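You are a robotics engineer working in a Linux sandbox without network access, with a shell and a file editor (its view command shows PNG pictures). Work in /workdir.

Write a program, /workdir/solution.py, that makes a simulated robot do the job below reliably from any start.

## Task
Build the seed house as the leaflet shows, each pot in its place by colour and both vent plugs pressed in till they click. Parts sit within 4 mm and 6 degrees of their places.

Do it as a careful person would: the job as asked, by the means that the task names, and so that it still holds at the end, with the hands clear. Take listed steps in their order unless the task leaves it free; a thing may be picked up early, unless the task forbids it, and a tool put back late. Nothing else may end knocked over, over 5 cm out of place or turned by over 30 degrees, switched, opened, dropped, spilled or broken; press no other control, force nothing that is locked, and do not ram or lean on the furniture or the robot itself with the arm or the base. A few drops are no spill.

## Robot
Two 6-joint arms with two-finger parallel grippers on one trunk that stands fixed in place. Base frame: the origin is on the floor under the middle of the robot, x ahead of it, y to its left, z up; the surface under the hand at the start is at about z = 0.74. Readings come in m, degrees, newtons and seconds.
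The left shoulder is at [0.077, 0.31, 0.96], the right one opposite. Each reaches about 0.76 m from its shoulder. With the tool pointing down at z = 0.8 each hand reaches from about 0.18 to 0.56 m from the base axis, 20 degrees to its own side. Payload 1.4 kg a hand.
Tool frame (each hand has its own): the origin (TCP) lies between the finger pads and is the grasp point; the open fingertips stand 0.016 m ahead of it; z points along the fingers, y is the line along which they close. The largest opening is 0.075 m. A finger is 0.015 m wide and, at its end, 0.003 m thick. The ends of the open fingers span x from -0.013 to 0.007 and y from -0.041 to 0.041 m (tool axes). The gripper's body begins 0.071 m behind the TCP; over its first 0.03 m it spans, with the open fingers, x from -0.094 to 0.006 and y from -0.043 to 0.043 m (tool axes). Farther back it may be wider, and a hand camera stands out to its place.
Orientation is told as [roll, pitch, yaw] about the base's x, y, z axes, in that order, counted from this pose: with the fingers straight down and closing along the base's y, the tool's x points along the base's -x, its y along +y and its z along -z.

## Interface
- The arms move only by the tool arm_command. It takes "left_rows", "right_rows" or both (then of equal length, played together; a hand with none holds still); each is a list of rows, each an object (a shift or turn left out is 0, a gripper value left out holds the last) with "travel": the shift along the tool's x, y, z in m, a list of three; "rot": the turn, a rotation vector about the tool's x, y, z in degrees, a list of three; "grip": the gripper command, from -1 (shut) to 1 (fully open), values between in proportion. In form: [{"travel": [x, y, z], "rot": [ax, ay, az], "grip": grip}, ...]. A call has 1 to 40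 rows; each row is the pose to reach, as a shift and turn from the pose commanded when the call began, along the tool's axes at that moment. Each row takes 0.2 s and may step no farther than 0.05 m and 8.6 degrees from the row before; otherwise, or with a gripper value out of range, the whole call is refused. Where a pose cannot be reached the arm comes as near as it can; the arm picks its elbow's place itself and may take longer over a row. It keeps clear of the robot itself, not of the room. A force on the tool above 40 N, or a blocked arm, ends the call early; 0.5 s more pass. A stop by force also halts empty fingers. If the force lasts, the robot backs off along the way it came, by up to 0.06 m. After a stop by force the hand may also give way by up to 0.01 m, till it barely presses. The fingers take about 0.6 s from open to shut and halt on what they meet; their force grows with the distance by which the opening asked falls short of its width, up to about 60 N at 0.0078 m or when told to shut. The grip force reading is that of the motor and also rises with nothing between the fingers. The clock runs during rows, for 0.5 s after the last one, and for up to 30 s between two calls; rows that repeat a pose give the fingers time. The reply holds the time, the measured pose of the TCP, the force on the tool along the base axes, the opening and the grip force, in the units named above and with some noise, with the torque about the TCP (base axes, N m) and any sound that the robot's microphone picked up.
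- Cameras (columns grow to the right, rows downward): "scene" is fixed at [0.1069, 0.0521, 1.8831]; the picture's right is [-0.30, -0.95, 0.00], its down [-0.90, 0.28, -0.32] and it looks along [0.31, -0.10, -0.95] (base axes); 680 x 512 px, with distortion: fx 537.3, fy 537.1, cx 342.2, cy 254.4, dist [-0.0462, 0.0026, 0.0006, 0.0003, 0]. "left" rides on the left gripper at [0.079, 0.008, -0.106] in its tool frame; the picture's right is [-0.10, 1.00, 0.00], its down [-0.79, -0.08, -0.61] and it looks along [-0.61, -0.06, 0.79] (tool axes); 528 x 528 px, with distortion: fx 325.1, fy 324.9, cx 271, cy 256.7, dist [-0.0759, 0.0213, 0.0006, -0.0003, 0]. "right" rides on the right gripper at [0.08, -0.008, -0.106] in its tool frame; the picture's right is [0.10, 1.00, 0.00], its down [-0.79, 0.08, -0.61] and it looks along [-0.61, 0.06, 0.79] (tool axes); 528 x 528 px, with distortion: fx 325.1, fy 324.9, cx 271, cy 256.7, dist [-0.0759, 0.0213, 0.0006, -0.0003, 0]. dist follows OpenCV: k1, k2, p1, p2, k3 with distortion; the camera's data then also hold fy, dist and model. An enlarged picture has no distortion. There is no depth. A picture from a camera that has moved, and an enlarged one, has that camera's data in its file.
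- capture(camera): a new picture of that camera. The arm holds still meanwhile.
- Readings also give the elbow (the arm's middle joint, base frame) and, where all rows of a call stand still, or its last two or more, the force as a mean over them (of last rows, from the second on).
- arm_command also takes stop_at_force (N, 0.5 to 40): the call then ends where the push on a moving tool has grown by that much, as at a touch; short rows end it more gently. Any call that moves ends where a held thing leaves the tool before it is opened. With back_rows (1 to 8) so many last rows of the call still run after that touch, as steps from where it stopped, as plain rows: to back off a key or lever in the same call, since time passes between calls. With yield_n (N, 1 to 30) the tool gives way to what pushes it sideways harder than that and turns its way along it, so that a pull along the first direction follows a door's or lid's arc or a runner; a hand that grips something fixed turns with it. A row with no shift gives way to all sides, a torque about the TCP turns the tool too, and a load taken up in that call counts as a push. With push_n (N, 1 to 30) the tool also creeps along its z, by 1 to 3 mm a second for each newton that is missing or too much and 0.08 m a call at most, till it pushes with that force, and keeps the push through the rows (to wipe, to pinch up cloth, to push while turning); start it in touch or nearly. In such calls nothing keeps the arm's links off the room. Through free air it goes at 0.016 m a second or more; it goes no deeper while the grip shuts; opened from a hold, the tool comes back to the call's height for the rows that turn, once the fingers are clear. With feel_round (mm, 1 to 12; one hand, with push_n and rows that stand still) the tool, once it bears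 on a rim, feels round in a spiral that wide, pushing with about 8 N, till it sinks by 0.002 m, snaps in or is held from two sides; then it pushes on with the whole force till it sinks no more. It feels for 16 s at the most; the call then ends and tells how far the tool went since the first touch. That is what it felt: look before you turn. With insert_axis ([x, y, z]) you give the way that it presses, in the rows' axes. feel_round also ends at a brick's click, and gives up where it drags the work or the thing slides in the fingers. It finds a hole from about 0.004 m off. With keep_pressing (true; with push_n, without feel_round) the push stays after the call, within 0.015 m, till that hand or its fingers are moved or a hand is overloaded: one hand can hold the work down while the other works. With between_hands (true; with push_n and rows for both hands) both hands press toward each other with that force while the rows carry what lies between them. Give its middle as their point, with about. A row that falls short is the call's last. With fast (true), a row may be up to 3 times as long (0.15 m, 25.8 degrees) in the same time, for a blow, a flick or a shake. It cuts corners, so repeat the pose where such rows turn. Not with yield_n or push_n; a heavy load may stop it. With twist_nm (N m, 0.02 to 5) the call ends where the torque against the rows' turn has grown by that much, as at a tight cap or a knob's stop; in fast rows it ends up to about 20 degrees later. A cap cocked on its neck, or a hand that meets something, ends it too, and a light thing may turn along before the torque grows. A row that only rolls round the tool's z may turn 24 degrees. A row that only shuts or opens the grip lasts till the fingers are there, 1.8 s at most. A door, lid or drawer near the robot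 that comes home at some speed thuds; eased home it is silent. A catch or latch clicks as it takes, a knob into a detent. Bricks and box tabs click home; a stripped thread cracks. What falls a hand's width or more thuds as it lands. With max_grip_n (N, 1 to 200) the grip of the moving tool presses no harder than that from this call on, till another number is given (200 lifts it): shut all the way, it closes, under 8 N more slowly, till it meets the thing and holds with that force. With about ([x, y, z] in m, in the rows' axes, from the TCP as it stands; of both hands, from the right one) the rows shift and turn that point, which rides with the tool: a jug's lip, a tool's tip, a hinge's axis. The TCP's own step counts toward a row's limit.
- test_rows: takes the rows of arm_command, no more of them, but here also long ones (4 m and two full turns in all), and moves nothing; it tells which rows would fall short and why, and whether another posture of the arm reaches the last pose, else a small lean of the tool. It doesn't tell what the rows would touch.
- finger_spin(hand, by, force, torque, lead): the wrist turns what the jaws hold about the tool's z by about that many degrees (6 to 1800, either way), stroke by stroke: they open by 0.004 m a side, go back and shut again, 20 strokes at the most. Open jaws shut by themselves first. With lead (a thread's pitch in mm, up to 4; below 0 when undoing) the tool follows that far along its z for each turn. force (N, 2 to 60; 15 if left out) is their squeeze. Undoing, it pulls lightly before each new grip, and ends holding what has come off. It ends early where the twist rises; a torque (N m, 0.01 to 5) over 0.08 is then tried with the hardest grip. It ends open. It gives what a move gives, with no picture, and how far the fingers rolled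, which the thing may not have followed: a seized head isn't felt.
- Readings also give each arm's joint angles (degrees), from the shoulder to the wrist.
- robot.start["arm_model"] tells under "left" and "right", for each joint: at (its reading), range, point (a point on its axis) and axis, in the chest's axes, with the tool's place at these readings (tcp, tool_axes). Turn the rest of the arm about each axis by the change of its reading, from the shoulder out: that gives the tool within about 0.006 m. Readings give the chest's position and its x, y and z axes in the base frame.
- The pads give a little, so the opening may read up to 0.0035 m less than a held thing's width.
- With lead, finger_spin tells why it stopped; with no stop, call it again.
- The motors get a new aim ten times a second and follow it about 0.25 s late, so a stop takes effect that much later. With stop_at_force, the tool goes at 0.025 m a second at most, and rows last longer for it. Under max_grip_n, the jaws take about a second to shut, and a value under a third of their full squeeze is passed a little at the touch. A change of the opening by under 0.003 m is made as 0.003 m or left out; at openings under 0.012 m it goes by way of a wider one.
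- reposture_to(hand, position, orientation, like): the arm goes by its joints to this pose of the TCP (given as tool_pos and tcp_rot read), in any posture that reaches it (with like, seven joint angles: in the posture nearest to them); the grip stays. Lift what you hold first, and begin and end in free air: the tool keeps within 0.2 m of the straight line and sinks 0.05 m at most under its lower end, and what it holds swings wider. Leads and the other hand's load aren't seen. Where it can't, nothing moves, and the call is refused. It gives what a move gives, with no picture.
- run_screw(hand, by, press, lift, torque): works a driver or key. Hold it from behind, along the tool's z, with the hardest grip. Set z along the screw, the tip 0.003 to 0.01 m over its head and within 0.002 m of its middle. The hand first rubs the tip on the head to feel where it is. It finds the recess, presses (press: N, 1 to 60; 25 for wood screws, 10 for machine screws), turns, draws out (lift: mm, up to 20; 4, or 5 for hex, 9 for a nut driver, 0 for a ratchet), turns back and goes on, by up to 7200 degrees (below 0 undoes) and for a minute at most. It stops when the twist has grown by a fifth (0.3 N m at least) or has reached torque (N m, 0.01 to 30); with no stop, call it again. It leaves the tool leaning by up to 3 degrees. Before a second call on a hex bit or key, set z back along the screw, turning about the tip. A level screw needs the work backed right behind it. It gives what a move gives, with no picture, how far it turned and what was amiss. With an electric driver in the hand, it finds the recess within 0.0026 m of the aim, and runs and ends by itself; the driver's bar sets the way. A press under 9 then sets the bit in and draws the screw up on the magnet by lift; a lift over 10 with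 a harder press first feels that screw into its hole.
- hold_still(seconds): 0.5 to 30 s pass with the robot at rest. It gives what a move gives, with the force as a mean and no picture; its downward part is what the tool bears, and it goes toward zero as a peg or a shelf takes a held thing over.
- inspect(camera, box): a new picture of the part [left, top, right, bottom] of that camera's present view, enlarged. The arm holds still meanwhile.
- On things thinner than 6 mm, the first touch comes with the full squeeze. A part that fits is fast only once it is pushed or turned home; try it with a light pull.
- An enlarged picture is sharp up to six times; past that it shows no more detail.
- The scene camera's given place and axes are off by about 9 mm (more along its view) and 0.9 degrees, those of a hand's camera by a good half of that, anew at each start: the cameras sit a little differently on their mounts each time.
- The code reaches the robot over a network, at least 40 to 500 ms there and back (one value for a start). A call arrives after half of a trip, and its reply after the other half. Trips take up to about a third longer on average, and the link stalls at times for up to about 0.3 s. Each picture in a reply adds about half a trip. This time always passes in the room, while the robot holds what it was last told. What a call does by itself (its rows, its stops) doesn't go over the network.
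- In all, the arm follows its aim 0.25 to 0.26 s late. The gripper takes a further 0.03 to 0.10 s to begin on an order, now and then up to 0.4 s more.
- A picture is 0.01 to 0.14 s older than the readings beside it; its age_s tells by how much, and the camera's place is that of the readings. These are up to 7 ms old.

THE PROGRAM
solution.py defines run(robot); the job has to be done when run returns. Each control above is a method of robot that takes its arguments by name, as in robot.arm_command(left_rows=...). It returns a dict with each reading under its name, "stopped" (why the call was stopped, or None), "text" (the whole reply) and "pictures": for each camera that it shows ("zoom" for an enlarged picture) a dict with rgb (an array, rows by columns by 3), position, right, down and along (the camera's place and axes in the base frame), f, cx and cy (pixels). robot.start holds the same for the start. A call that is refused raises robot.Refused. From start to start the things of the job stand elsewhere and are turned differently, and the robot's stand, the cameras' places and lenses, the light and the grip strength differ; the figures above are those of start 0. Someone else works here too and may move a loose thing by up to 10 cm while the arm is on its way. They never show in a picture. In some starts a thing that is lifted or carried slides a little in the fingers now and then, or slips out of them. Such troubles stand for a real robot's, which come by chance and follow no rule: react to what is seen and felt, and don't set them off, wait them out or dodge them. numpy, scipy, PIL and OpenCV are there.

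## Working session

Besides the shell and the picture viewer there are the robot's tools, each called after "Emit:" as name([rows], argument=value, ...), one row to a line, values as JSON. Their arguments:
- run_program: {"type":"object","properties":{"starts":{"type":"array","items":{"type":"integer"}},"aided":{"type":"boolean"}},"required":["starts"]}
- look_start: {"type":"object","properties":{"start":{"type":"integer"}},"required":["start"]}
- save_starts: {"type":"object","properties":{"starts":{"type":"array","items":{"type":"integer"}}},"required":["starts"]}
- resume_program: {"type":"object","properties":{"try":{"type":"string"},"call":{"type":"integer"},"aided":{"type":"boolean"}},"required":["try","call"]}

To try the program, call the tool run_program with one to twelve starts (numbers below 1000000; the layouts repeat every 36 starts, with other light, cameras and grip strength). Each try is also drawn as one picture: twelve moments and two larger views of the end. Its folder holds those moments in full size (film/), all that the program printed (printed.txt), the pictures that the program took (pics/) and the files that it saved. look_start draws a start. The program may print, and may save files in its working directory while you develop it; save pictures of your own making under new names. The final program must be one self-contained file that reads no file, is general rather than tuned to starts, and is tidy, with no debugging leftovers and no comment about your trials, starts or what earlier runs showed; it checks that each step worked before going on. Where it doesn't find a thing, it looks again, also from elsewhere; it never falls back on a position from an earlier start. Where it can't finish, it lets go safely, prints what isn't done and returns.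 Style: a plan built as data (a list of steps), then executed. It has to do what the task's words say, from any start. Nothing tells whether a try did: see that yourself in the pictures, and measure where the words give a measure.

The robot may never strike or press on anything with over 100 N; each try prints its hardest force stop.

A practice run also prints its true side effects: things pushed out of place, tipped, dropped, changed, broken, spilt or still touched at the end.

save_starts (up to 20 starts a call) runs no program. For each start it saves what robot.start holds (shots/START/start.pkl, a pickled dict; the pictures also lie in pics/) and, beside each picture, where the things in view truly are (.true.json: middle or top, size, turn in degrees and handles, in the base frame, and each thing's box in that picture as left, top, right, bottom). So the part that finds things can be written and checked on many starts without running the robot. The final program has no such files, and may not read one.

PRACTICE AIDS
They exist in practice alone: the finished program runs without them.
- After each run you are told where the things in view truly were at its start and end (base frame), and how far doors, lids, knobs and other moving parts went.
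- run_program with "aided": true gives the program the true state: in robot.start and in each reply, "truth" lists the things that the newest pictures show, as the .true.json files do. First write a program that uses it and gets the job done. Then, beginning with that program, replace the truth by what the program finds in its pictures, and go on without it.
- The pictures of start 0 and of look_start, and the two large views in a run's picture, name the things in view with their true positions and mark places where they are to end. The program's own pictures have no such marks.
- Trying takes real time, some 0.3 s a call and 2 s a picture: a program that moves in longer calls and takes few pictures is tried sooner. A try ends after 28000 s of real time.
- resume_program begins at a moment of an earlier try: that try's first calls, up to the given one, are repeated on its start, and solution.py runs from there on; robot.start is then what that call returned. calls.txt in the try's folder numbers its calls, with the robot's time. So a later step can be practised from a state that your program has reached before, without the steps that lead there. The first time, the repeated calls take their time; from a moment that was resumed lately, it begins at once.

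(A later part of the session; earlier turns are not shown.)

```bash
cd /workdir; cat src/h_skills.py
```

```text
# ---------------------------------------------------------------- taking and placing

BACK_OFF = 0.045
LIFT = 0.04
FIRMEST_PUSH = 30
IN_FINGERS = spread(0.002, 0.002, 1.5, 1.5)
FIRST_SIGHT = spread(0.004, 0.003, 1.5, 1.5)
NEXT_SIGHT = spread(0.001, 0.001, 0.5, 0.5)
SHOULDER = np.eye(6)[1]


def raised(pose, height):
    return shift(z=height) @ pose


def backed(tool, distance=BACK_OFF):
    return tool @ shift(z=-distance)


def close_up(thing):
    """Points around which a picture is to be enlarged; only a plug is small enough to need it."""
    return [apply(thing.pose, box_edges((0.04, 0.04, 0.025), 0.04)[:, :3])] * (thing.kind is PLUG)


def see(world, thing, pictures, doubt=ON_TABLE):
    """Measures a thing anew and tells how far it is from where it was believed to be."""
    fit = world.measure(thing, pictures, doubt)
    if not fit.good:
        raise thing.missing()
    believed, thing.pose = thing.pose, fit.pose
    return stride(believed, fit.pose)[0]


def see_load(world, arm, pictures):
    """Measures, with the hand's own camera, how the load lies in the fingers."""
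    thing = arm.load
    for doubt in (IN_FINGERS, 16 * IN_FINGERS):
        fit = fit_pose(pictures, thing.kind.shape, thing.pose, thing.kind.doubt(doubt),
                       world.blinds([thing]))
        if fit.good:
            thing.pose, arm.in_hand = fit.pose, inverse(arm.tool) @ fit.pose
            return


def close_on(world, arm, thing, grip):
    """Comes to the thing, looks at it from near by and shuts the fingers on it."""
    kind, colour = thing.kind, thing.colour
    world.park(world.other(arm))
    for _ in range(3):
        world.travel(arm, arm.joints_for(backed(thing.pose @ grip)), kind.opening)
        pictures = world.look(arm, close_up(thing))
        if see(world, thing, pictures, FROM_AFAR) < 0.006:
            break
    if kind is POT:
        thing.hue = hue(pictures[0], thing.pose)
        name_colours(world)
        if thing.colour != colour:
            raise Trouble(f'the pot is {thing.colour}, not {colour}')
    tool = thing.pose @ grip
    arm.follow([arm.line(arm.tool, backed(tool, 0.03)), arm.line(backed(tool, 0.03), tool)], 0.05)
    arm.set_fingers(0)
    arm.load, arm.in_hand, arm.taken_from = thing, inverse(arm.tool) @ thing.pose, thing.pose
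    arm.in_hand[1, 3] = inverse(grip)[1, 3]
    if not arm.holds():
        raise Trouble(f'the fingers have missed the {thing}')


def take(world, arm, thing, grip):
    close_on(world, arm, thing, grip)
    on_house = thing.pose[2, 3] > TABLE + 0.02
    arm.slide_to(raised(arm.tool, thing.kind.depth + 0.02 if on_house else LIFT))
    thing.pose = arm.tool @ arm.in_hand
    if thing.kind not in PANES:
        see_load(world, arm, world.look(arm, close_up(thing)))


def let_go(arm):
    thing = arm.load
    thing.pose = arm.tool @ arm.in_hand
    arm.load = None
    arm.set_fingers(thing.kind.opening)
    arm.slide_to(backed(arm.tool))


def set_down(world, arm, spot):
    """Stands the load on the table and sees that it stands."""
    thing = arm.load
    world.travel(arm, arm.joints_for(raised(spot, 0.02) @ inverse(arm.in_hand)))
    see_load(world, arm, world.look(arm, close_up(thing)))
    arm.slide_to(raised(spot, -0.001) @ inverse(arm.in_hand), 0.04)
    let_go(arm)
    thing.pose = standing(*thing.pose[:2, 3], heading(thing.pose))
    see(world, thing, world.look(arm, close_up(thing)))


def slide_base(world, arm, grip, path):
    """Pinches the base between two holes and skims it over the table along a path of poses."""
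    base = world.base
    close_on(world, arm, base, grip)
    tools = raised(path, 0.012) @ grip
    arm.follow([arm.line(arm.tool, tools[0]), arm.joints_for(tools)], 0.05, rest=2)
    trailing = shift(*np.clip((tools[-1] - arm.tool)[:2, 3], -0.02, 0.02))
    arm.follow([arm.line(tools[-1], trailing @ tools[-1]),
                arm.line(trailing @ tools[-1], trailing @ path[-1] @ grip)], 0.05, rest=2)
    let_go(arm)
    see(world, base, world.look(arm), FROM_AFAR)
    world.move_house(base.pose)


def shoulder_turn(arm, joints, height):
    """How far the shoulder alone has to turn to bring the load to this height."""
    levels = (arm.tool_at(np.array([joints, joints + SHOULDER])) @ arm.in_hand)[:, 2, 3]
    return (height - levels[0]) / (levels[1] - levels[0])


def miss(arm, joints, mouth):
    """By how many times its play the load would miss the mouth if the shoulder lowered it."""
    joints = joints + SHOULDER * shoulder_turn(arm, joints, mouth[2, 3])
    off = inverse(mouth) @ arm.tool_at(joints) @ arm.in_hand
    return np.r_[off[:2, 3], heading(off)] / arm.load.kind.play


def sunk(load, mouth):
    """How far the highest corner of the load's underside lies below the mouth."""
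    corners = rectangle(*load.kind.blocks[0].size[:2])
    return -apply(inverse(mouth) @ load.pose, corners)[:, 2].max()


def line_up(arm, mouth):
    """Trims single joints, while friction holds the others, till the load hovers over the mouth."""
    extra = np.zeros(6)
    for count in range(16):
        left = miss(arm, arm.joints, mouth)
        effects = 100 * (np.array([miss(arm, arm.joints + nudge, mouth)
                                   for nudge in 0.01 * np.eye(6)]) - left)
        level = abs((arm.tool @ arm.in_hand)[2, 3] - mouth[2, 3] - 0.007) < 0.002
        if level and norm(left) < 0.8 + count / 20:
            return
        step = np.zeros(6)
        for _ in range(2):
            if norm(left) > 0.6:
                steps = -(effects @ left) / (norm(effects) ** 2 + 0.5)
                joint = 2 + np.argmin(norm(left + steps[:, None] * effects)[2:])
                step[joint], left = step[joint] + steps[joint], left + steps[joint] * effects[joint]
        step = np.clip(step, -2, 2)
        step[1] = shoulder_turn(arm, arm.joints + step, mouth[2, 3] + 0.007)
        step[1] *= abs(step[1]) > 0.25
        before = arm.read
        arm.send([before + step + np.sign(step) * (0.8 * FRICTION_LAG + extra)] * 2)
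        extra += 0.6 * np.clip(np.sign(step) * (before + step - arm.read), -0.3, 0.3)


def hover(arm, mouth):
    """Brings the load to where the shoulder alone would lower it into the mouth."""
    joints = arm.joints_for(mouth @ inverse(arm.in_hand))
    joints += SHOULDER * shoulder_turn(arm, joints, mouth[2, 3] + 0.011)
    arm.follow([np.linspace(arm.joints, joints, 5)], 0.04)
    line_up(arm, mouth)


def dip(arm, height):
    """Lowers the load by the shoulder, leaning a little against the elbow's wish to follow."""
    angle = shoulder_turn(arm, arm.joints, height) + FRICTION_LAG[1]
    arm.send([arm.read + [0, angle, -0.25, 0, 0, 0]] * 2)


def station(world, eye, seat, points, but, liking):
    """Places the free hand where it sees the points and leaves the other room for its work."""
    arm = world.other(eye)
    tools = raised(seat, np.linspace(0, arm.load.kind.depth + 0.03, 3)) @ inverse(arm.in_hand)
    tools = np.concatenate([tools, [backed(tools[0])]])
    world.go_to_see(eye, points, [arm.load, *but], liking, their_path=arm.joints_for(tools))


def see_from_outside(world, arm, pictures, doubt):
    """Measures the load in the other hand's pictures, which the base ties to the room."""
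    world.register(pictures, ON_TABLE)
    for spreading in (doubt, 9 * FIRST_SIGHT):
        fit = world.measure(arm.load, pictures, spreading)
        if fit.good:
            arm.load.pose, arm.in_hand = fit.pose, inverse(arm.tool) @ fit.pose
            return
    raise Trouble(f'the {arm.load} is not to be seen')


def watch_pane(world, arm, seat):
    """The other hand's view of a pane and of the two loose posts whose grooves take it.

    A dip's arc carries the pane lengthwise, so it is aimed to be midway a little below their heads.
    """
    pane, eye = arm.load, world.other(arm)
    ends = np.outer([-0.5, 0.5], [pane.kind.blocks[0].size[0], 0, 0])
    tops = apply(raised(seat, pane.kind.depth), ends)
    posts = [min(world.all(POST), key=lambda post: post.distance(top)) for top in tops]
    station(world, eye, seat, np.vstack([tops + [0, 0, z] for z in (-0.1, 0, 0, 0.08)]), posts,
            lambda _, towards: -8 * np.abs(np.abs(towards @ seat[:3, 1]) - 0.3))

    def observe(doubt, _=None):
        pictures = world.look(eye, tops[:, None])
        see_from_outside(world, arm, pictures, doubt)
        fits = [world.measure(post, [pictures[0], zoom], spread(0.0004, 0.0002, 1.2, 1))
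                for post, zoom in zip(posts, pictures[1:])]
        heads = np.array([apply(inverse(seat) @ fit.pose, [0, 0, POST_SIZE[2]]) for fit in fits])
        along, across, height = (apply(inverse(seat) @ pane.pose, ends) - heads).T
        inside = (np.ptp(along) - max(np.abs(along).min(), 0.005) < 0.0092
                  and np.abs(across).max() < 0.0014 and height.max() < -0.003)
        yaw = np.degrees(np.arctan2(*(heads[1] - heads[0])[1::-1]))
        arc = (inverse(seat) @ (arm.tool_at(arm.joints + SHOULDER) - arm.tool) @ arm.in_hand)[:3, 3]
        x, y, _ = heads.mean(0)
        return seat @ standing(x + 0.004 * arc[0] / arc[2], y, yaw, pane.kind.depth), inside
    return eye, observe


def watch_roof(world, arm, seat):
    """The other hand's view of the roof over the house."""
    roof, eye, mouth = arm.load, world.other(arm), raised(seat, ROOF.depth)
    points = np.vstack([apply(mouth, rectangle(*ROOF_SIZE[:2])),
                        apply(world.base.pose, rectangle(*BASE_SIZE[:2], z=BASE_SIZE[2]))])
    station(world, eye, seat, points, [world.base],
            lambda _, towards: -6 * np.abs(towards[:, 2] + 0.6))

    def observe(doubt, _=None):
        see_from_outside(world, arm, world.look(eye, [points]), doubt)
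        return mouth, sunk(roof, mouth) > 0.003
    return eye, observe


def host_of(world, kind):
    """What a part of this kind is set into."""
    return world.all(ROOF)[0] if kind is PLUG else world.base


def host_seen(world, kind, pictures):
    """What carries poses on the host, as it is believed to be, to where the pictures show them."""
    host = host_of(world, kind)
    fit = world.measure(host, pictures, ON_TABLE)
    if not fit.good:
        raise world.base.missing()
    return fit.pose @ inverse(host.pose)


def watch_own(world, arm, seat):
    """The hand's own view of a small load and of the hole for it.

    This view tells the hole's distance badly; the height at which the load is held up corrects it.
    """
    thing, felt = arm.load, 0.0

    def observe(_, touch_above=np.inf):
        nonlocal felt
        thing.pose = arm.tool @ arm.in_hand
        pictures = world.look(arm, close_up(thing))
        see_load(world, arm, pictures)
        mouth = host_seen(world, thing.kind, pictures) @ raised(seat, thing.kind.depth)
        height = (inverse(mouth) @ thing.pose)[2, 3]
        if height - felt > touch_above:
            felt = height + 0.0004
        ray = pictures[0].pose[:3, 3] - mouth[:3, 3]
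        return shift(*ray * felt / ray[2]) @ mouth, height - felt < -0.0025
    return arm, observe


def push_home(arm, mouth):
    """Lowers a load that has entered; tells whether it went all the way."""
    home = mouth @ shift(z=-arm.load.kind.depth - 0.001) @ inverse(arm.in_hand)
    arm.slide_to(home, 0.04)
    return (arm.tool - home)[2, 3] < 0.012


def work_in(arm, observe):
    """Lines the load up and dips it till it is seen to enter, then lowers it into its seat.

    Dips in vain get their depth corrected and circle around the mouth, which may be seen wrongly.
    """
    mouth, _ = observe(FIRST_SIGHT)
    trims, dips, depth, clicks = None, 0, 0.0065, arm.clicks
    for _ in range(30):
        stray = np.clip((dips - 2) / 3, 0, 1) * turn('z', 137 * dips)[:2, 0]
        aim = mouth @ shift(*stray * arm.load.kind.play[:2])
        if trims is None:
            hover(arm, aim)
            trims = 0
        elif norm(miss(arm, arm.joints, aim)) > 1.3 + 0.3 * trims:
            line_up(arm, aim)
            trims += 1
        else:
            dip(arm, aim[2, 3] - depth)
            trims, dips = None, dips + 1
        mouth, inside = observe(NEXT_SIGHT, 0.0008 if trims is None else np.inf)
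        if (inside and push_home(arm, mouth)) or arm.clicks > clicks:
            return
        if trims is None:
            depth = np.clip(depth + 0.001 * np.sign(0.005 - sunk(arm.load, mouth)), 0.005, 0.0115)
        if inside:
            mouth, _ = observe(FIRST_SIGHT, -0.008)
            arm.slide_to(raised(mouth, 0.012) @ inverse(arm.in_hand), 0.04)
            trims = None
    arm.slide_to(raised(arm.tool, 0.025))
    raise Trouble(f'the {arm.load} does not go in')


def seen_offset(world, eye, thing, seat):
    """How a part lies relative to its seat as this hand sees it, or None if it does not see it."""
    thing.pose = seat
    pictures = world.look(eye, close_up(thing))
    seat = host_seen(world, thing.kind, pictures) @ seat
    for doubt in (spread(0.001, 0.003, 1.5, 1.5), spread(0.005, 0.008, 6, 4)):
        fit = fit_pose(pictures, thing.kind.shape, seat, thing.kind.doubt(doubt),
                       world.blinds([thing]))
        if fit.good:
            return inverse(seat) @ fit.pose
    return None


def sits(offset):
    return norm(offset[:2, 3]) < 0.003 and offset[2, 3] < 0.004 and tilt(offset) < 5


def check_seated(world, eye, thing, seat):
    """Sees that a part sits in its seat; two more looks from aside settle a doubtful first one."""
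    points, offset = apply(seat, thing.kind.balls()[:, :3]), None
    for around in (None, 0.0, 1.0):
        with contextlib.suppress(Trouble):
            if around is not None:
                before = unit(points.mean(0) - (eye.tool @ eye.mount)[:3, 3])
                world.go_to_see(eye, points, [thing], near=0.25, liking=lambda _, towards: (
                    -6 * np.abs(towards[:, 2] + 0.6) - 6 * around * towards @ before))
            seen = seen_offset(world, eye, thing, seat)
            offset = offset if seen is None else seen
            if seen is not None and sits(seen):
                thing.pose, thing.built_in = seat, True
                return
    if offset is None:
        raise thing.missing()
    thing.pose = seat @ offset
    raise Trouble(f'the {thing} does not sit in its place')


def insert(world, arm, seat):
    """Sets the load into its seat, lets go and sees that it sits there."""
    thing, kind = arm.load, arm.load.kind
    world.park(world.other(arm))
    world.travel(arm, arm.joints_for(raised(seat, kind.depth + 0.02) @ inverse(arm.in_hand)))
    watch = watch_pane if kind in PANES else watch_roof if kind is ROOF else watch_own
    eye, observe = watch(world, arm, seat)
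    clicks = arm.clicks
    work_in(arm, observe)
    let_go(arm)
    thing.clicked = arm.clicks > clicks
    check_seated(world, eye, thing, seat)


def bear_down(arm):
    """Pushes straight down, harder and harder; tells whether what is below has gone home.

    It has if it clicks, or if it bears the most that a push fit may need.
    """
    aim, touching, clicks, borne = arm.aim, arm.tool, arm.clicks, False
    levers = np.degrees(touching[2, 3] - arm.tool_at(arm.joints + np.eye(6))[:, 2, 3])
    with contextlib.suppress(Trouble):  # the robot itself ends a push that gets too hard
        for force in range(2, FIRMEST_PUSH + 1, 2):
            arm.send([aim + np.degrees(force * levers / STIFFNESS)] * 2)
            slid = stride(touching, arm.tool)[0] > 0.008 + 0.0005 * force
            borne = max(force, arm.force[2]) >= FIRMEST_PUSH and not slid
            if arm.clicks > clicks or borne or slid:
                break
    arm.send([aim] * 2)
    return arm.clicks > clicks or borne


def press(world, arm, plug, tool):
    """Presses a plug home by its knob, with shut fingers."""
    world.park(world.other(arm))
    world.travel(arm, arm.joints_for(raised(tool, 0.02)), PLUG.opening)
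    seat, clicks = plug.pose, arm.clicks
    see(world, plug, world.look(arm, close_up(plug)))
    tool, plug.pose = shift(*(plug.pose - seat)[:3, 3]) @ tool, seat
    arm.set_fingers(0)
    arm.slide_to(tool, 0.03)
    plug.clicked = arm.clicks > clicks or bear_down(arm)
    arm.slide_to(raised(arm.tool, 0.03))
    if not plug.clicked:
        raise Trouble('the plug has not clicked')
```

```bash
cd /workdir; cat dev/t54.py; cat src/e_arm.py; cat dev/full.py
```

```text
def run(robot):
    R=Counted(robot);R.start=robot.start|robot.hold_still(seconds=0.5)
    W=load_state(R,'/workdir/runs/050_start167/s206.pkl')
    s=Arm.send;M=[None];_lu=line_up
    def send(a,aims,opening=None):
        b=a.read.copy();s(a,aims,opening)
        if M[0] is not None: note('      send',(a.aim-b).round(2),(a.read-b).round(2),miss(a,a.joints,M[0]).round(1))
    Arm.send=send
    lk=Arm.look
    def look(a,region=None):
        b=a.read.copy();p=lk(a,region);note('      look',(a.read-b).round(2));return p
    Arm.look=look
    def lu(arm,mouth):
        M[0]=mouth;left=miss(arm,arm.joints,mouth);note('    line',arm.joints.round(),left.round(1),(100*(np.array([miss(arm,arm.joints+n,mouth) for n in .01*np.eye(6)])-left)).round(1).tolist());_lu(arm,mouth);M[0]=None
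        if CALLS[0]>260: raise SystemError
    globals()['line_up']=lu
    try: PLAN[8].carry_out(W)
    except SystemError: pass
# ---------------------------------------------------------------- one arm: calibration and motion

CAMERA_MOUNT = {'left': twist([0.0794, 0.0078, -0.1063, -0.4965, -0.5476, 1.6028]),
                'right': twist([0.0795, -0.0078, -0.1068, -0.5336, -0.4838, 1.4161])}
# The errors of an arm: joint zeros (6), sag of shoulder and elbow (2), play of the swing joint (1),
# the camera's seat on the hand (6) and the shoulder's place (3).
ERROR_MEAN = np.r_[np.zeros(6), 0.02, 0.19, -0.16, np.zeros(9)]
ERROR_SPREAD = np.r_[0.55, 0.15, 0.2, 2.2, 1.5, 2.6, 0.03, 0.17, 0.05,
                     0.003, 0.003, 0.0056, [0.005] * 3, 0.0012, 0.001, 0.0008]
CAMERA_ERRORS = slice(9, 15)
JOINT_NOISE = np.array([0.06, 0.06, 0.06, 0.08, 0.08, 0.08])


def true_root(side, errors):
    """Where the shoulder seems to be: the tool's place reads true in one posture."""
    posture = np.array([0.6 * SIDE[side], 26.5, 65.3, 88.2, 0, -13.5 * SIDE[side]])
    right, wrong = forward(np.zeros(3), np.array([posture, posture + errors[:6]]))[:, :3, 3]
    return shoulder(side) + [-0.0026, 0.0015 * SIDE[side], -0.0016] + errors[15:] + right - wrong


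def true_joints(errors, read, lead=0.0):
    """Where the joints are when they read so; lead (-1 to 1) is the way the swing last went."""
    joints = read + errors[:6]
    joints[..., 0] += errors[8] * lead
    joints[..., 1:3] += errors[6:8] * (gravity_load(read) - [8.5, 5.2])
    return joints


def stride(first, second):
    """Distance and angle between poses."""
    step = untwist(inverse(first) @ second)
    return norm(step[..., :3]), np.degrees(norm(step[..., 3:]))


class Arm:
    """Moves and looks in true room coordinates, learning its own errors from a landmark."""

    def __init__(self, robot, side):
        self.robot, self.side = robot, side
        self.prior, self.prior_root = ERROR_MEAN.copy(), np.diag(ERROR_SPREAD)
        self.learn(np.zeros(18), np.eye(18))
        self.sightings, self.setbacks, self.clicks = [], [], 0
        self.load, self.in_hand, self.taken_from, self.lead = None, None, None, 0.0
        self.note(robot.start)
        self.aim = self.read.copy()

    def learn(self, values, doubt):
        """Takes on new errors, given in units of their prior spread."""
        self.errors = self.prior + self.prior_root @ values
        self.error_doubt = self.prior_root @ doubt @ self.prior_root.T
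        self.root = true_root(self.side, self.errors)
        self.mount = CAMERA_MOUNT[self.side] @ twist(self.errors[CAMERA_ERRORS])

    def ask(self, control, **arguments):
        """Calls a control of the robot and listens for a click."""
        reply = getattr(self.robot, control)(**arguments)
        self.clicks += 'snap' in reply.get('heard', '')
        return reply

    def note(self, reply):
        tool = shift(*reply[f'{self.side}_tool_pos'])
        tool[:3, :3] = Rotation.from_euler('xyz', reply[f'{self.side}_tcp_rot'], True).as_matrix()
        self.read = backward(shoulder(self.side), tool @ DOWN)
        self.opening = reply[f'{self.side}_grip_width']
        self.force = np.array(reply[f'{self.side}_force'])

    def tool_at(self, joints):
        return forward(self.root, joints)

    def joints_for(self, tool):
        return backward(self.root, tool)

    @property
    def joints(self):
        return true_joints(self.errors, self.read, self.lead)

    @property
    def tool(self):
        return self.tool_at(self.joints)

    def readings_for(self, joints):
        read = joints - self.errors[:6]
        for _ in range(2):
            read = read + joints - true_joints(self.errors, read)
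        return read

    def camera(self, errors, read, lead):
        tool = forward(true_root(self.side, errors), true_joints(errors, read, lead))
        return tool @ CAMERA_MOUNT[self.side] @ twist(errors[CAMERA_ERRORS])

    def camera_motion(self, read, lead):
        """How the camera's pose changes with each of the errors."""
        pose = self.camera(self.errors, read, lead)
        moved = [self.camera(self.errors + step, read, lead) for step in 1e-5 * np.eye(18)]
        return 1e5 * np.moveaxis(untwist(inverse(pose) @ np.array(moved)), 0, -1)

    def jitter(self):
        """Covariance of the camera's pose that no calibration takes away."""
        poses = self.tool_at(self.joints + np.diag(JOINT_NOISE)) @ self.mount
        steps = untwist(inverse(self.tool @ self.mount) @ poses)
        return steps.T @ steps

    def ignorance(self, joints):
        """How much a landmark seen from these joint angles would tell about the errors."""
        motion = self.camera_motion(joints, 0) / np.array([0.001] * 3 + [0.003] * 3)[:, None]
        return np.linalg.slogdet(np.eye(6) + motion @ self.error_doubt @ motion.swapaxes(-1, -2))[1]

    def look(self, region=None):
        """A picture from the hand, or an enlarged region of it."""
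        if region is None:
            picture = Picture(self.ask('capture', camera=self.side)['pictures'][self.side])
            tool = picture.pose @ inverse(CAMERA_MOUNT[self.side])
            self.read = backward(shoulder(self.side), tool)
        else:
            reply = self.ask('inspect', camera=self.side, box=[float(edge) for edge in region])
            picture = Picture(reply['pictures']['zoom'])
        told = forward(shoulder(self.side), self.read) @ CAMERA_MOUNT[self.side]
        picture.pose = self.tool @ self.mount @ inverse(told) @ picture.pose
        motion = self.camera_motion(self.read, self.lead)
        picture.doubt = motion @ self.error_doubt @ motion.T + self.jitter()
        picture.blinds = placed(gripper_solids(self.opening), self.tool, 0.0015)
        return picture

    def solids(self):
        """What of this arm may hide things from the other hand's camera."""
        frames = link_frames(self.root, self.joints)
        return (placed(gripper_solids(self.opening) + WRIST_SOLIDS, frames[-1], 0.003)
                + placed([box((FOREARM + 0.12, 0.08, 0.09), FOREARM / 2, 0, 0.015)], frames[2]))

    def find_fingers(self, picture):
        """Learns how the camera sits on the hand from the open fingers in its picture."""
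        picture.pose, picture.blinds = CAMERA_MOUNT[self.side], []
        carry = adjoint(picture.pose)
        doubt = np.diag(ERROR_SPREAD[CAMERA_ERRORS] ** 2)
        fit = fit_pose([picture], finger_shape(), np.eye(4), carry @ doubt @ carry.T)
        if fit.agreement < 0.6:
            return False
        doubt = np.linalg.inv(carry.T @ fit.information @ carry + np.linalg.inv(doubt))
        doubt += spread(0.0004, 0.0005, 0.1, 0.1)
        self.prior[CAMERA_ERRORS] = untwist(inverse(fit.pose @ picture.pose) @ picture.pose)
        self.prior_root[CAMERA_ERRORS, CAMERA_ERRORS] = np.linalg.cholesky(doubt)
        self.learn(np.zeros(18), np.eye(18))
        return True

    def sight(self, picture, fit):
        """Notes how the landmark was seen."""
        seen = inverse(picture.pose) @ fit.pose
        carry = adjoint(inverse(seen))
        doubt = (np.linalg.inv(fit.information) * 2 + carry @ self.jitter() @ carry.T
                 + spread(0.0001, 0.0003, 0.1, 0.03))
        weight = np.linalg.inv(np.linalg.cholesky(doubt))
        self.sightings.append((self.read, self.lead, seen, weight))

    def reset_aim(self):
        """Makes the robot's commanded pose a known one, right where the hand is."""
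        tool = forward(shoulder(self.side), self.read)
        angles = Rotation.from_matrix((tool @ DOWN)[:3, :3]).as_euler('xyz', True)
        self.aim = self.read.copy()
        self.note(self.ask('reposture_to', hand=self.side, position=tool[:3, 3].tolist(),
                           orientation=angles.tolist()))

    def send(self, aims, opening=None):
        """Plays joint aims as rows, one each 0.2 s."""
        aims = np.vstack([self.aim, aims])
        swing = self.read[0]
        poses = self.tool_at(aims)
        far, angle = stride(poses[:-1], poses[1:])
        pieces = np.ceil(np.maximum(far / 0.047, angle / 8.1) + 1e-9).astype(int)
        aims = np.vstack([np.linspace(a, b, n + 1)[1:] for a, b, n in zip(aims, aims[1:], pieces)])
        grip = {} if opening is None else {'grip': float(np.clip(2 * opening / OPENING - 1, -1, 1))}
        for chunk in np.array_split(aims, (len(aims) + 39) // 40):
            steps = untwist(inverse(self.tool_at(self.aim)) @ self.tool_at(chunk))
            rows = [{'travel': step[:3].tolist(), 'rot': np.degrees(step[3:]).tolist(), **grip}
                    for step in steps]
            reply = self.ask('arm_command', **{f'{self.side}_rows': rows})
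            self.note(reply)
            self.aim = chunk[-1]
            if reply['stopped'] or 'out of reach' in reply['text']:
                self.reset_aim()
                cause = reply['stopped'] or 'out of reach'
                raise Trouble(f'the {self.side} arm fell short: {cause}')
        if np.abs(aims[:, 0] - swing).max() > 2 * FRICTION_LAG[0]:
            self.lead = np.clip((self.aim[0] - self.read[0]) / 0.15, -1, 1)
        else:
            self.lead = np.clip(self.lead - (self.read[0] - swing) / ERROR_MEAN[8], -1, 1)

    def paced(self, path, speed):
        """Joint angles along a path, one set per row, easing in and out."""
        poses = self.tool_at(path)
        far, angle = stride(poses[:-1], poses[1:])
        cost = np.r_[0, np.cumsum(np.maximum(far, angle * 0.0045) + 1e-9)]
        count = int(cost[-1] / (0.2 * speed)) + 2
        time = np.arange(1, count + 1) / count
        along = cost[-1] * (time - 0.05 * np.sin(2 * np.pi * time))
        return np.stack([np.interp(along, cost, joint) for joint in path.T], 1)

    def leading(self, joints):
        """Aims that run ahead of the wanted joint angles by the lag that friction causes."""
        reads, last = self.readings_for(joints), self.readings_for(self.joints)
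        lead, aims = np.clip((self.aim - self.read) / FRICTION_LAG, -1, 1), []
        for read in reads:
            lead, last = np.clip(lead + (read - last) / 0.12, -1, 1), read
            aims.append(read + lead * (FRICTION_LAG - self.errors[8] * np.eye(6)[0]))
        return np.array(aims)

    def follow(self, paths, speed=0.16, opening=None, rest=1):
        """Runs along joint paths, pausing between them."""
        rows = [self.paced(path, speed) for path in paths]
        rows = [part for leg in rows for part in (leg, leg[-1])] + [rows[-1][-1]] * rest
        self.send(self.leading(np.vstack(rows)), opening)

    def line(self, start, end):
        """Joint path that takes the tool straight from one pose to another."""
        steps = np.linspace(0, 1, 21)[:, None] * untwist(inverse(start) @ end)
        return self.joints_for(start @ twist(steps))

    def slide_to(self, tool, speed=0.06):
        self.follow([self.line(self.tool, tool)], speed, rest=2)

    def set_fingers(self, opening):
        self.send([self.aim] * 2, opening)

    def holds(self):
        return 0.35 * self.load.kind.width < self.opening < self.load.kind.opening - 0.012


def calibrate(arms, landmark):
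    """Refits the arms' errors to all their sightings of a thing on the table; returns its pose."""
    data = [[np.array(column) for column in zip(*arm.sightings)] for arm in arms]

    def stands(values):
        return standing(*(values[-3:] * [0.01, 0.01, 1]))

    def misfit(values):
        rows = [values[:-3]]
        for arm, own, (read, lead, seen, weight) in zip(arms, values[:-3].reshape(-1, 18), data):
            poses = arm.camera(arm.prior + arm.prior_root @ own, read, lead) @ seen
            off = (weight @ untwist(inverse(stands(values)) @ poses)[..., None])[..., 0]
            rows.append((off / (1 + norm(off)[:, None] ** 2 / 30) ** 0.3).ravel())
        return np.concatenate(rows)

    start = np.r_[np.zeros(18 * len(arms)), landmark[:2, 3] / 0.01, heading(landmark)]
    result = least_squares(misfit, start, method='lm', max_nfev=25 * len(start))
    doubt = np.linalg.inv(result.jac.T @ result.jac)
    for index, arm in enumerate(arms):
        own = slice(18 * index, 18 * index + 18)
        arm.learn(result.x[own], doubt[own, own])
    return stands(result.x)
def _watch(name):
    f=globals()[name]
    def g(world,arm,seat):
        eye,o=f(world,arm,seat)
        def observe(*d):
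            old=arm.in_hand;mouth,inside=o(*d);note('   obs',mm(inverse(mouth)@arm.load.pose),'new',mm(inverse(old)@arm.in_hand)[:3],'miss',miss(arm,arm.joints,mouth).round(1),'IN' if inside else '');return mouth,inside
        return eye,observe
    globals()[name]=g
for n in('watch_pane','watch_roof','watch_own'): _watch(n)
traced('dip',lambda r,arm,h:note('   dip',arm.force))
traced('seen_offset',lambda r,W,eye,t,seat:note('  SEATED',t,None if r is None else mm(r)))
traced('close_on',lambda r,W,arm,t,g:note('  closed',arm.opening,'off',mm(inverse(inverse(g))@arm.in_hand)))
traced('push_home',lambda r,arm,m:note('   home',r,mm(inverse(m@shift(z=-arm.load.kind.depth))@arm.tool@arm.in_hand)))
traced('press',lambda r,W,arm,p,t:note('  CLICK'))
traced('find_again',lambda r,W,t:note('  FOUND',t,t.pose[:3,3].round(3).tolist(),tilt(t.pose).round()))
_let_go=let_go
def let_go(arm): note('  let go',arm.force,(arm.aim-arm.read).round(1));_let_go(arm)
_carry=carry
def carry(W,t,ins):
    if t.arm:
        note('TAKE',t.thing,t.arm.side,'cost %.2f lean %.0f'%(t.cost,tilt(t.grip@DOWN)),t.thing.pose[:2,3],'->',t.goal[:3,3]);save_state(W,'s%d'%CALLS[0])
    _carry(W,t,ins)
_slide_base=slide_base
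def slide_base(W,arm,grip,path):
    note('SLIDE',arm.side,path[0,:2,3],heading(path[0]).round(),path[-1,:2,3],heading(path[-1]).round(),'lean',tilt(grip@DOWN).round());save_state(W,'s%d'%CALLS[0]);_slide_base(W,arm,grip,path);note('  slid',mm(inverse(path[-1])@W.base.pose))
_attempt=attempt
def attempt(W,step):
    note('STEP',step.text,'cpu',round(time.process_time()-T0))
    r=_attempt(W,step)
    if W.base: save_state(W,'s%d'%CALLS[0])
    return r
_run=run;T0=time.process_time()
def run(robot):
    try: _run(Counted(robot))
    except Exception: note(traceback.format_exc());raise
    note('END cpu',round(time.process_time()-T0))
```

```bash
cd /workdir; cat src/f_world.py src/j_plan.py
```

```text
# ---------------------------------------------------------------- kinds of parts, and the table

@dataclass
class Block:
    """A box, with rounded upright edges, that the arms keep away from."""
    size: tuple
    z: float = 0.0
    rounding: float = 0.0

    def distance(self, points):
        beyond = np.abs(points - [0, 0, self.z + self.size[2] / 2]) - np.array(self.size) / 2
        x, y, z = beyond[..., 0] + self.rounding, beyond[..., 1] + self.rounding, beyond[..., 2]
        flat = np.hypot(np.maximum(x, 0), np.maximum(y, 0)) + np.minimum(np.maximum(x, y), 0)
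        flat -= self.rounding
        return np.hypot(np.maximum(flat, 0), np.maximum(z, 0)) + np.minimum(np.maximum(flat, z), 0)

    def balls(self):
        if self.rounding:
            points = np.vstack([circle(self.rounding, z=self.z + z, count=10)
                                for z in (0, self.size[2])])
        else:
            points = np.vstack([box_edges(self.size, 0.022, z=self.z)[:, :3]] + [
                rectangle(*self.size[:2], z=self.z + z) for z in (0, self.size[2])])
        return np.c_[points[:, :3], np.zeros(len(points))]


@dataclass(eq=False)
class Kind:
    name: str
    shape: Shape
    blocks: list
    turns: int = 1        # it looks the same after a full turn divided by this
    width: float = 0.0    # the least between fingers that hold it
    opening: float = 0.0  # of the fingers that come to it or leave it
    depth: float = 0.0    # how far it sinks into its place
    play: tuple = ()      # how closely it is lined up for that: along, across (m), yaw (degrees)
    grips: np.ndarray = field(default_factory=lambda: np.zeros((0, 4, 4)))

    @property
    def round(self):
        return self.turns > 4

    def doubt(self, covariance):
        """The covariance without a turn that would not show."""
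        kept = [1, 1, 1, 1, 1, not self.round]
        return covariance * np.outer(kept, kept)

    def alike(self, pose):
        """All poses in which the part would look as it does in this one."""
        return pose @ turn('z', np.arange(self.turns) * 360 / self.turns)

    def balls(self):
        return np.vstack([block.balls() for block in self.blocks])

    def add_grips(self, points, leans, yaw=0):
        """Adds the grips at these points, leaning along the fingers' faces, that fit the part."""
        grips = np.array([shift(*point) @ turn('z', yaw) @ turn('y', -lean) @ DOWN
                          for point in points for lean in leans])
        balls = hand_balls(self.opening)
        room = np.min([block.distance(apply(grips, balls[:, :3])) - balls[:, 3]
                       for block in self.blocks], (0, 2))
        self.grips = np.concatenate([self.grips, grips[room > 0.0015]])


def pane_kind(name, length):
    kind = Kind(name, pane_shape(length), [Block((length, PANE_THICKNESS, PANE_HEIGHT))],
                turns=2, width=PANE_THICKNESS, opening=0.022, depth=0.1017,
                play=(0.002, 0.0007, 0.05 / length))
    offsets = np.linspace(-1, 1, 9) * (length / 2 - 0.025)
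    kind.add_grips([(x, 0, PANE_HEIGHT - 0.012) for x in offsets], range(-30, 56, 5))
    return kind


def fixture(name, size):
    return Kind(name, Shape(box_edges(size, 0.007), [box(size)]), [Block(size)])


def zone(name, size):
    """A space to keep out of, which hides nothing."""
    return Kind(name, Shape(np.zeros((0, 6)), []), [Block(size)])


UNSEEN, FAR_SIDE = zone('unseen', (0.8, 1.8, 0.16)), zone('far side', (0.4, 1.8, 0.3))

BASE = Kind('base', base_shape(), [Block(BASE_SIZE)], turns=2, width=0.028, opening=0.046)
BASE.grips = np.array([standing(*web, z=0.033) @ turn('y', -lean) @ DOWN for lean in range(0, 41, 5)
                       for web in ((0, 0, 0), (0.032, 0.032, 90), (-0.032, -0.032, 90))])

POT = Kind('pot', pot_shape(), [Block((0.044, 0.044, 0.046), rounding=0.022)],
           turns=24, width=0.042, opening=0.062, depth=0.018, play=(0.002, 0.002, 90))
POT.add_grips([(0, 0, 0.042)], range(-30, 61, 5))

POST = Kind('post', post_shape(), [Block(POST_SIZE)],
            turns=4, width=0.0195, opening=0.040, depth=0.0223, play=(0.001, 0.001, 1.5))
POST.add_grips([(0, 0, 0.105)], range(-20, 51, 5))

PANES = LONG_PANE, SHORT_PANE = pane_kind('long pane', 0.198), pane_kind('short pane', 0.138)

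ROOF = Kind('roof', roof_shape(), [Block(ROOF_SIZE), Block(HANDLE_SIZE, ROOF_SIZE[2])],
            turns=2, width=0.0136, opening=0.072, depth=0.008, play=(0.001, 0.001, 0.4))
ROOF.add_grips([(0, 0, 0.0315)], range(-20, 51, 5))
ROOF.add_grips([(0, 0, 0.0315)], range(0, 51, 5), yaw=90)

PLUG = Kind('plug', plug_shape(),
            [Block((0.036, 0.036, 0.009), 0, 0.018), Block((0.022, 0.022, 0.016), 0.009, 0.011)],
            turns=24, width=0.021, opening=0.040, depth=0.006, play=(0.001, 0.001, 90))
PLUG.add_grips([(0, 0, 0.028)], range(-10, 21, 5))
PLUG.add_grips([(-0.006, 0, 0.0265)], range(25, 56, 5))

ON_TABLE = spread(0.003, 0.0007, 0.3, 1.5)
FROM_AFAR = spread(0.006, 0.001, 0.5, 3)


@dataclass(eq=False)
class Thing:
    kind: Kind
    pose: np.ndarray
    hue: float = 0.0
    colour: str = ''
    built_in: bool = False
    clicked: bool = False
    lost: bool = False

    def __str__(self):
        return f'{self.colour} {self.kind.name}'.strip()

    def missing(self):
        """Notes that the thing has to be looked for, and gives the trouble to raise."""
        self.lost = True
        return Trouble(f'the {self} is not where it was')

    def distance(self, points):
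        local = apply(inverse(self.pose), points)
        return np.min([block.distance(local) for block in self.kind.blocks], 0)


PARKED = np.array([40, -5, 108, 65, 0, 0])


def arm_balls(arm, joints, opening, carried=None):
    """Middles and radii of balls over the arm, the hand and what it carries."""
    frames = link_frames(arm.root, joints)
    hand = hand_balls(opening) if carried is None else np.vstack([hand_balls(opening), carried])
    fore = [(x, 0, ELBOW_RISE) for x in np.linspace(0.03, FOREARM + 0.01, 7)] + [(0, 0, 0)]
    middles = np.concatenate([apply(frames[-1], hand[:, :3]), apply(frames[2], fore),
                              apply(frames[3], [(0.03, 0, 0), (0.07, 0, 0.03)]),
                              apply(frames[1], [(0, 0, z) for z in (0, 0.07, 0.14, 0.2)])], -2)
    return middles, np.r_[hand[:, 3], [0.042] * 14]


def joint_line(first, second):
    count = int(np.abs(second - first) @ [0.5, 0.5, 0.4, 0.3, 0.3, 0.15] / 1.2) + 3
    return np.linspace(first, second, count)


def lifted(arm, joints, height, stray=0.0):
    """Joint angles with the hand higher up, drawn in where it would not reach."""
    pose = shift(z=height) @ arm.tool_at(joints)
    inward = unit((arm.root - pose[:3, 3]) * [1, 1, 0])
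    options = arm.joints_for(shift(*np.outer(inward, [0, 0.03, 0.06, 0.1])) @ pose)
    return np.clip(options[np.argmax(options[:, 2] > 30)] + stray, JOINT_LOW + 5, JOINT_HIGH - 5)


def simple_ways(arm, start, goal):
    """Corners of ways that go straight, or up and over."""
    yield [start, goal]
    for height in (0.04, 0.08, 0.13, 0.19):
        up, middle, over = (lifted(arm, q, height) for q in (start, (start + goal) / 2, goal))
        for between in ([up], [over], [middle], [up, over]):
            yield [start, *between, goal]


def grown_ways(arm, start, goal, safe, random, effort):
    """Corners of ways found by growing safe chains of moves from both ends till they meet."""
    trees = [[start]], [[goal]]
    for tree in itertools.islice(itertools.cycle(trees), effort):
        moves = tree[random.integers(len(tree))]
        stray = random.normal(size=6) * random.uniform(0, 10)
        corner = lifted(arm, moves[-1], random.uniform(0, 0.09), stray)
        if len(moves) < 5 and safe(moves[-1], corner):
            tree.append([*moves, corner])
            if safe(trees[0][-1][-1], trees[1][-1][-1]):
                corners = trees[0][-1] + trees[1][-1][::-1]
                for index in range(len(corners) - 2, 0, -1):
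                    if safe(corners[index - 1], corners[index + 1]):
                        del corners[index]
                yield corners


class World:
    """What is known about the things on the table, and how to move the arms among them."""

    def __init__(self, robot):
        self.robot = robot
        self.arms = {side: Arm(robot, side) for side in SIDE}
        self.things = [Thing(fixture('platform', (0.286, 0.886, 0.088)), shift(0.025, 0, 0.8)),
                       Thing(fixture('mast', (0.08, 0.08, 0.7)), shift(-0.04, 0, 0.88))]
        self.things += [Thing(UNSEEN, standing(0.55, 0.1)), Thing(FAR_SIDE, standing(0.78, 0.1))]
        self.base, self.table = None, None
        self.random = np.random.default_rng(0)

    def all(self, kind):
        return [thing for thing in self.things if thing.kind is kind]

    def with_only(self, things):
        """A world to plan in that has these things in it."""
        world = copy.copy(self)
        world.things = things
        return world

    def other(self, arm):
        return self.arms['left' if arm.side == 'right' else 'right']

    def loaded_arm(self):
        return next((arm for arm in self.arms.values() if arm.load), None)

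    def progress(self):
        return sum(thing.built_in + thing.clicked for thing in self.things)

    def resting(self, but=()):
        held = [arm.load for arm in self.arms.values()]
        return [thing for thing in self.things if thing not in held and thing not in but]

    def carried_balls(self, arm):
        if arm.load is not None:
            balls = arm.load.kind.balls()
            return np.c_[apply(arm.in_hand, balls[:, :3]), balls[:, 3]]

    def gaps(self, arm, joints, opening, carried=None, but=()):
        """By joint angles, the arm's distances to the table, its own upper part and each thing."""
        middles, radii = arm_balls(arm, joints, opening, carried)
        hand = np.flatnonzero(radii[:-14])
        folded = norm(middles[:, hand, None] - middles[:, None, -4:]) - radii[hand, None] - 0.058
        gaps = [(middles[..., 2] - radii).min(1) - TABLE, folded.min((1, 2))]
        for thing in self.resting(but):
            near = np.flatnonzero((thing.distance(middles[:, ::6]) - radii[::6]).min(1) < 0.11)
            gaps.append(np.full(len(joints), 0.06))
            gaps[-1][near] = (thing.distance(middles[near]) - radii).min(1)
        return np.minimum(gaps, 0.06)

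    def clearance(self, arm, joints, opening, carried=None):
        return np.minimum(self.gaps(arm, joints, opening, carried).min(0),
                          self.arms_gap(arm, joints, self.other(arm).joints))

    def arms_gap(self, arm, joints, their_joints):
        """Distance to the other arm, less a margin for the fingers and for both arms' errors."""
        ours, radii = arm_balls(arm, joints, OPENING)
        theirs, sizes = arm_balls(self.other(arm), their_joints, OPENING)
        gaps = norm(ours[:, radii > 0, None] - theirs[sizes > 0]) - sizes[sizes > 0]
        return (gaps - radii[radii > 0, None]).min((1, 2)) - 0.035

    def route(self, arm, goal, opening, effort=900):
        """Straight joint paths that lead to the goal and keep clear of everything, or None."""
        start, carried = arm.joints, self.carried_balls(arm)
        ends = self.clearance(arm, np.array([start, goal]), opening, carried)

        def safe(first, second):
            path = joint_line(first, second)
            tips = arm.tool_at(path)[:, :3, 3]
            wanted = np.min([end + 0.15 * norm(tips - arm.tool_at(joints)[:3, 3]) - 0.003
                             for end, joints in zip(ends, (start, goal))], 0)
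            return all((self.clearance(arm, path[offset::4], opening, carried)
                        > np.minimum(wanted, 0.022)[offset::4]).all()
                       for offset in range(min(4, len(path))))

        for corners in itertools.chain(simple_ways(arm, start, goal),
                                       grown_ways(arm, start, goal, safe, self.random, effort)):
            if all(map(safe, corners, corners[1:])):
                return list(map(joint_line, corners, corners[1:]))
        return None

    def travel(self, arm, goal, opening=None):
        """Takes the arm to these joint angles through free air."""
        legs = self.route(arm, goal, max(opening or 0, arm.opening))
        if not legs:
            raise Trouble(f'the {arm.side} arm finds no free way')
        arm.follow(legs, opening=opening, rest=2)

    def park(self, arm):
        """Takes the arm out of the other's way."""
        goal = PARKED * [SIDE[arm.side], 1, 1, 1, 1, 1]
        if np.abs(arm.joints - goal).max() > 8:
            self.travel(arm, goal)

    def blinds(self, but):
        """Solids of all things but some."""
        return [solid for thing in self.things if thing not in but
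                for solid in placed(thing.kind.shape.solids, thing.pose, 0.001)]

    def look(self, arm, close_ups=()):
        """A picture from the hand, followed by enlargements around groups of points."""
        pictures = [arm.look()]
        for points in close_ups:
            pixels = pictures[0].project(points)
            half = np.clip(np.ptp(pixels, axis=0).max() / 2 + 12, 48, 200)
            middle = np.clip((pixels.min(0) + pixels.max(0)) / 2, half, pictures[0].size - 1 - half)
            pictures.append(arm.look([*middle - half, *middle + half]))
        other = self.other(arm)
        for picture in pictures:
            picture.blinds += other.solids()
        for holder in (arm, other):
            if holder.load:
                holder.load.pose = holder.tool @ holder.in_hand
        return pictures

    def measure(self, thing, pictures, doubt, tries=4):
        """Fits a thing where it is believed to be, allowing for the camera's own error.

        The pots in the base hide much of it, so they are sought along with it.
        """
        shape, pose = thing.kind.shape, thing.pose
        carry = adjoint(inverse(pose) @ pictures[0].pose)
        doubt = thing.kind.doubt(doubt + carry @ pictures[0].doubt @ carry.T)
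        group = [thing] + [pot for pot in self.all(POT) if pot.built_in and thing is self.base]
        if len(group) == 1:
            return fit_pose(pictures, shape, pose, doubt, self.blinds(group), tries)
        potted = joined([(part.kind.shape, inverse(pose) @ part.pose) for part in group])
        rough = fit_pose(pictures, potted, pose, doubt, self.blinds(group), tries)
        return refine_pose(pictures, shape, rough.pose, pose, doubt, self.blinds([thing]))

    def register(self, pictures, doubt):
        """Corrects the pictures' pose by the base, which is taken to be where it is believed."""
        fit = self.measure(self.base, pictures, doubt)
        if not fit.good:
            raise self.base.missing()
        carry = adjoint(inverse(pictures[0].pose) @ self.base.pose)
        doubt = carry @ np.linalg.inv(fit.information + 1e4 * np.eye(6)) @ carry.T
        for picture in pictures:
            picture.move(self.base.pose @ inverse(fit.pose))
            picture.doubt = doubt

    def move_house(self, pose):
        """Notes a new place of the base and of all that is built on it."""
        change = standing(*pose[:2, 3], heading(pose)) @ inverse(self.base.pose)
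        for thing in self.things:
            if thing is self.base or thing.built_in:
                thing.pose = change @ thing.pose

    def viewpoints(self, arm, points, near, far):
        """Joint angles from which most points show above the fingers, and the share that does."""
        around, down, spin, sideways, upward, distance = self.random.uniform(
            [0, 5, 0, -15, -30, near], [360, 70, 360, 15, -5, far], (20000, 6)).T
        cameras = (shift(*points.mean(0)) @ turn('z', around) @ turn('y', 180 + down)
                   @ shift(z=-distance) @ turn('z', spin) @ turn('x', upward) @ turn('y', sideways))
        local = apply(inverse(cameras), points)
        aside, below = np.abs(local[..., 0] / local[..., 2]), local[..., 1] / local[..., 2]
        framed = np.mean((aside < 0.68) & (below > -0.68) & (below < 0.5 * aside - 0.16), 1)
        joints = arm.joints_for(cameras @ inverse(arm.mount))
        usable = (framed > 0.6) & (joint_room(arm.readings_for(joints)) > 8)
        return joints[usable], framed[usable]

    def go_to_see(self, arm, points, but=(), liking=None, near=0.2, far=0.5, their_path=()):
        """Takes the hand's camera to where it sees the points well, clear of the other arm's path.

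        The liking scores joint angles together with the directions in which they look.
        """
        joints, framed = self.viewpoints(arm, points, near, far)
        eyes = (arm.tool_at(joints) @ arm.mount)[:, :3, 3]
        towards = points.mean(0) - eyes
        score = 14 * framed - 10 * norm(towards) - np.abs(joints - arm.joints).max(1) / 100
        score += liking(joints, unit(towards)) if liking else 0
        order = []
        for batch in np.array_split(np.argsort(-score), len(score) // 200 + 1):
            if len(order) < 60:
                batch = batch[self.clearance(arm, joints[batch], arm.opening) > 0.025]
                for theirs in their_path:
                    batch = batch[self.arms_gap(arm, joints[batch], theirs) > 0.02]
                order += list(batch)
        blinds = self.blinds(but) + self.other(arm).solids()
        order = sorted(order[:60],
                       key=lambda i: 8 * hidden(eyes[i], points, blinds).mean() - score[i])
        for index in order[:8]:
            legs = self.route(arm, joints[index], arm.opening, effort=150)
            if legs:
                return arm.follow(legs, rest=2)
        raise Trouble(f'the {arm.side} arm finds no place to look from')
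# ---------------------------------------------------------------- the plan

def carry(world, transfer, inserting):
    """Takes the thing of a transfer to its goal, which is a seat or a spot on the table."""
    if not np.isfinite(transfer.cost):
        raise Trouble('no hand can take the part to its place')
    take(world, transfer.arm, transfer.thing, transfer.grip)
    cost, goal = best_turn(world, transfer.arm, transfer.goal, inserting)
    if not np.isfinite(cost):
        raise Trouble(f'the {transfer.thing} lies badly in the fingers')
    (insert if inserting else set_down)(world, transfer.arm, goal)


def put_back(world, arm):
    """Frees a hand: a pane goes back into its rack, another part onto the bare table."""
    thing = arm.load
    if thing.kind is BASE:
        let_go(arm)
        raise thing.missing()
    spot = arm.taken_from
    if thing.kind not in PANES:
        spots, costs = free_spots(world, thing)
        costs += reach(arm, thing.kind, spots, inverse(arm.in_hand)[None], False)[1].min((1, 2))
        ways = [best_turn(world, arm, spots[index], False) for index in np.argsort(costs)[:8]]
        cost, best = min(ways, key=lambda way: way[0], default=(np.inf, None))
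        spot = best if np.isfinite(cost) else spot
    set_down(world, arm, spot)


def place_base(world):
    """Slides the base to where the hands can build on it, after clearing its way."""
    jobs = [(step.kind, [place for _, place in step.places]) for step in PLAN
            if step.places and not step.kind.round]
    if arm := world.loaded_arm():
        put_back(world, arm)
    for _ in range(3):
        site = choose_site(world, jobs)
        if site is None:
            return
        arm, grip, path = site
        for thing, blocking in in_the_way(world, path).items():
            if blocking:
                seat = raised(path[-1], 0.05 if thing.kind is POT else 0.13)
                carry(world, detour(world, thing, seat, path), False)
        slide_base(world, arm, grip, path)


def open_seats(world, kind, places):
    seats = [(colour, host_of(world, kind).pose @ place) for colour, place in places]
    return [(colour, seat) for colour, seat in seats if not any(
        thing.built_in and stride(thing.pose, seat)[0] < 0.015 for thing in world.all(kind))]


def finish_load(world, arm, colour, seats):
    """Sets a part that is still in hand after a trouble into one of the seats, or puts it back."""
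    cost, seat = min((best_turn(world, arm, seat, True) for seat in seats), key=lambda way: way[0])
    if arm.load.colour == colour and cost < (np.inf if arm.load.kind in (*PANES, ROOF) else 1.5):
        insert(world, arm, seat)
    else:
        put_back(world, arm)


def move_part(world, kind, colour, seats):
    """Takes a part to one of the seats or, if no hand does that well, to a handier spot first."""
    things = [thing for thing in world.all(kind) if thing.colour == colour and not thing.built_in]
    direct = next_transfer(world, things, seats)
    if direct.cost > 1.5 and kind not in PANES:
        aside = min((detour(world, thing, seats[0]) for thing in things), key=lambda way: way.cost)
        if aside.cost + 1 < direct.cost:
            return carry(world, aside, False)
    return carry(world, direct, True)


def fit_parts(world, kind, places):
    """Fills these places with parts of a kind."""
    for _ in range(4 * len(places) + 2):
        seats = open_seats(world, kind, places)
        if not seats:
            return
        colour = seats[0][0]
        seats = [seat for wanted, seat in seats if wanted == colour]
        if arm := world.loaded_arm():
            finish_load(world, arm, colour, seats)
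        else:
            move_part(world, kind, colour, seats)
    raise Trouble(f'no {kind.name} gets to its place')


def press_plugs(world):
    pushes = np.array([shift(z=0.025) @ turn('y', -lean) @ DOWN @ shift(-0.001, 0, -0.0155)
                       for lean in range(10, 41, 5)])
    for plug in world.all(PLUG):
        if not plug.clicked:
            costs = {arm: access(world, arm, plug, plug.pose, pushes) + 2 * awkwardness(pushes)
                     for arm in world.arms.values()}
            arm = min(costs, key=lambda arm: costs[arm].min())
            if not np.isfinite(costs[arm].min()):
                raise Trouble('no hand reaches the plug')
            turned, push = np.unravel_index(np.argmin(costs[arm]), costs[arm].shape)
            press(world, arm, plug, PLUG.alike(plug.pose)[turned] @ pushes[push])


def stand_clear(world):
    for arm in world.arms.values():
        world.park(arm)


@dataclass
class Step:
    text: str
    action: callable
    kind: Kind = None
    places: list = ()  # of a colour and a pose on the base or, for a plug, on the roof

    def carry_out(self, world):
        if self.places:
            self.action(world, self.kind, self.places)
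        else:
            self.action(world)


def places_at(spots, height, yaw=0, colours=itertools.repeat('')):
    return [(colour, standing(x, y, yaw, height)) for colour, (x, y) in zip(colours, spots)]


PLAN = [
    Step('learn how the cameras sit', wake),
    Step('find the base', find_base),
    Step("learn the arms' errors", learn_errors),
    Step('find the parts', find_parts),
    Step("find the base's front", read_label),
    Step('set the base within reach', place_base),
    Step('set the back row of pots', fit_parts, POT,
         places_at(POT_HOLES[:3], 0.010, colours=('blue', 'orange', 'yellow'))),
    Step('set the front row of pots', fit_parts, POT,
         places_at(POT_HOLES[3:], 0.010, colours=('yellow', 'blue', 'orange'))),
    Step('stand the posts in their sockets', fit_parts, POST, places_at(SOCKETS, 0.0057)),
    Step('slide the long panes in', fit_parts, LONG_PANE,
         places_at([(0, -0.075), (0, 0.075)], 0.028)),
    Step('slide the short panes in', fit_parts, SHORT_PANE,
         places_at([(-0.105, 0), (0.105, 0)], 0.028, yaw=90)),
    Step('put the roof on', fit_parts, ROOF, places_at([(0, 0)], 0.1227)),
    Step('set the plugs in the vents', fit_parts, PLUG, places_at(VENTS, 0.0062)),
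    Step('press the plugs till they click', press_plugs),
    Step('take the hands away', stand_clear)]


def recover(world):
    """Opens fingers that have lost their load and looks for all that has gone missing."""
    for arm in world.arms.values():
        arm.note(world.robot.hold_still(seconds=0.5))
        arm.setbacks.append(arm.tool)
        if arm.load is not None and not arm.holds():
            arm.load.lost = True
            let_go(arm)
    for thing in [thing for thing in world.things if thing.lost]:
        find_again(world, thing)


def attempt(world, step):
    """Carries out a step, recovering from troubles as long as it gets on; tells whether it did."""
    stalls = []
    while stalls.count(world.progress()) < 8:
        try:
            if stalls:
                recover(world)
            step.carry_out(world)
            return True
        except (Trouble, world.robot.Refused) as trouble:
            stalls.append(world.progress())
            print(f'{step.text}: {trouble}')
    return False


def give_up(world):
    with contextlib.suppress(Trouble, world.robot.Refused):
        if arm := world.loaded_arm():
            put_back(world, arm)
    with contextlib.suppress(Trouble, world.robot.Refused):
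        stand_clear(world)


def run(robot):
    world = World(robot)
    for index, step in enumerate(PLAN):
        if not attempt(world, step):
            give_up(world)
            print('Not done:', '; '.join(step.text for step in PLAN[index:]))
            return
    print('The seed house is built.')
```

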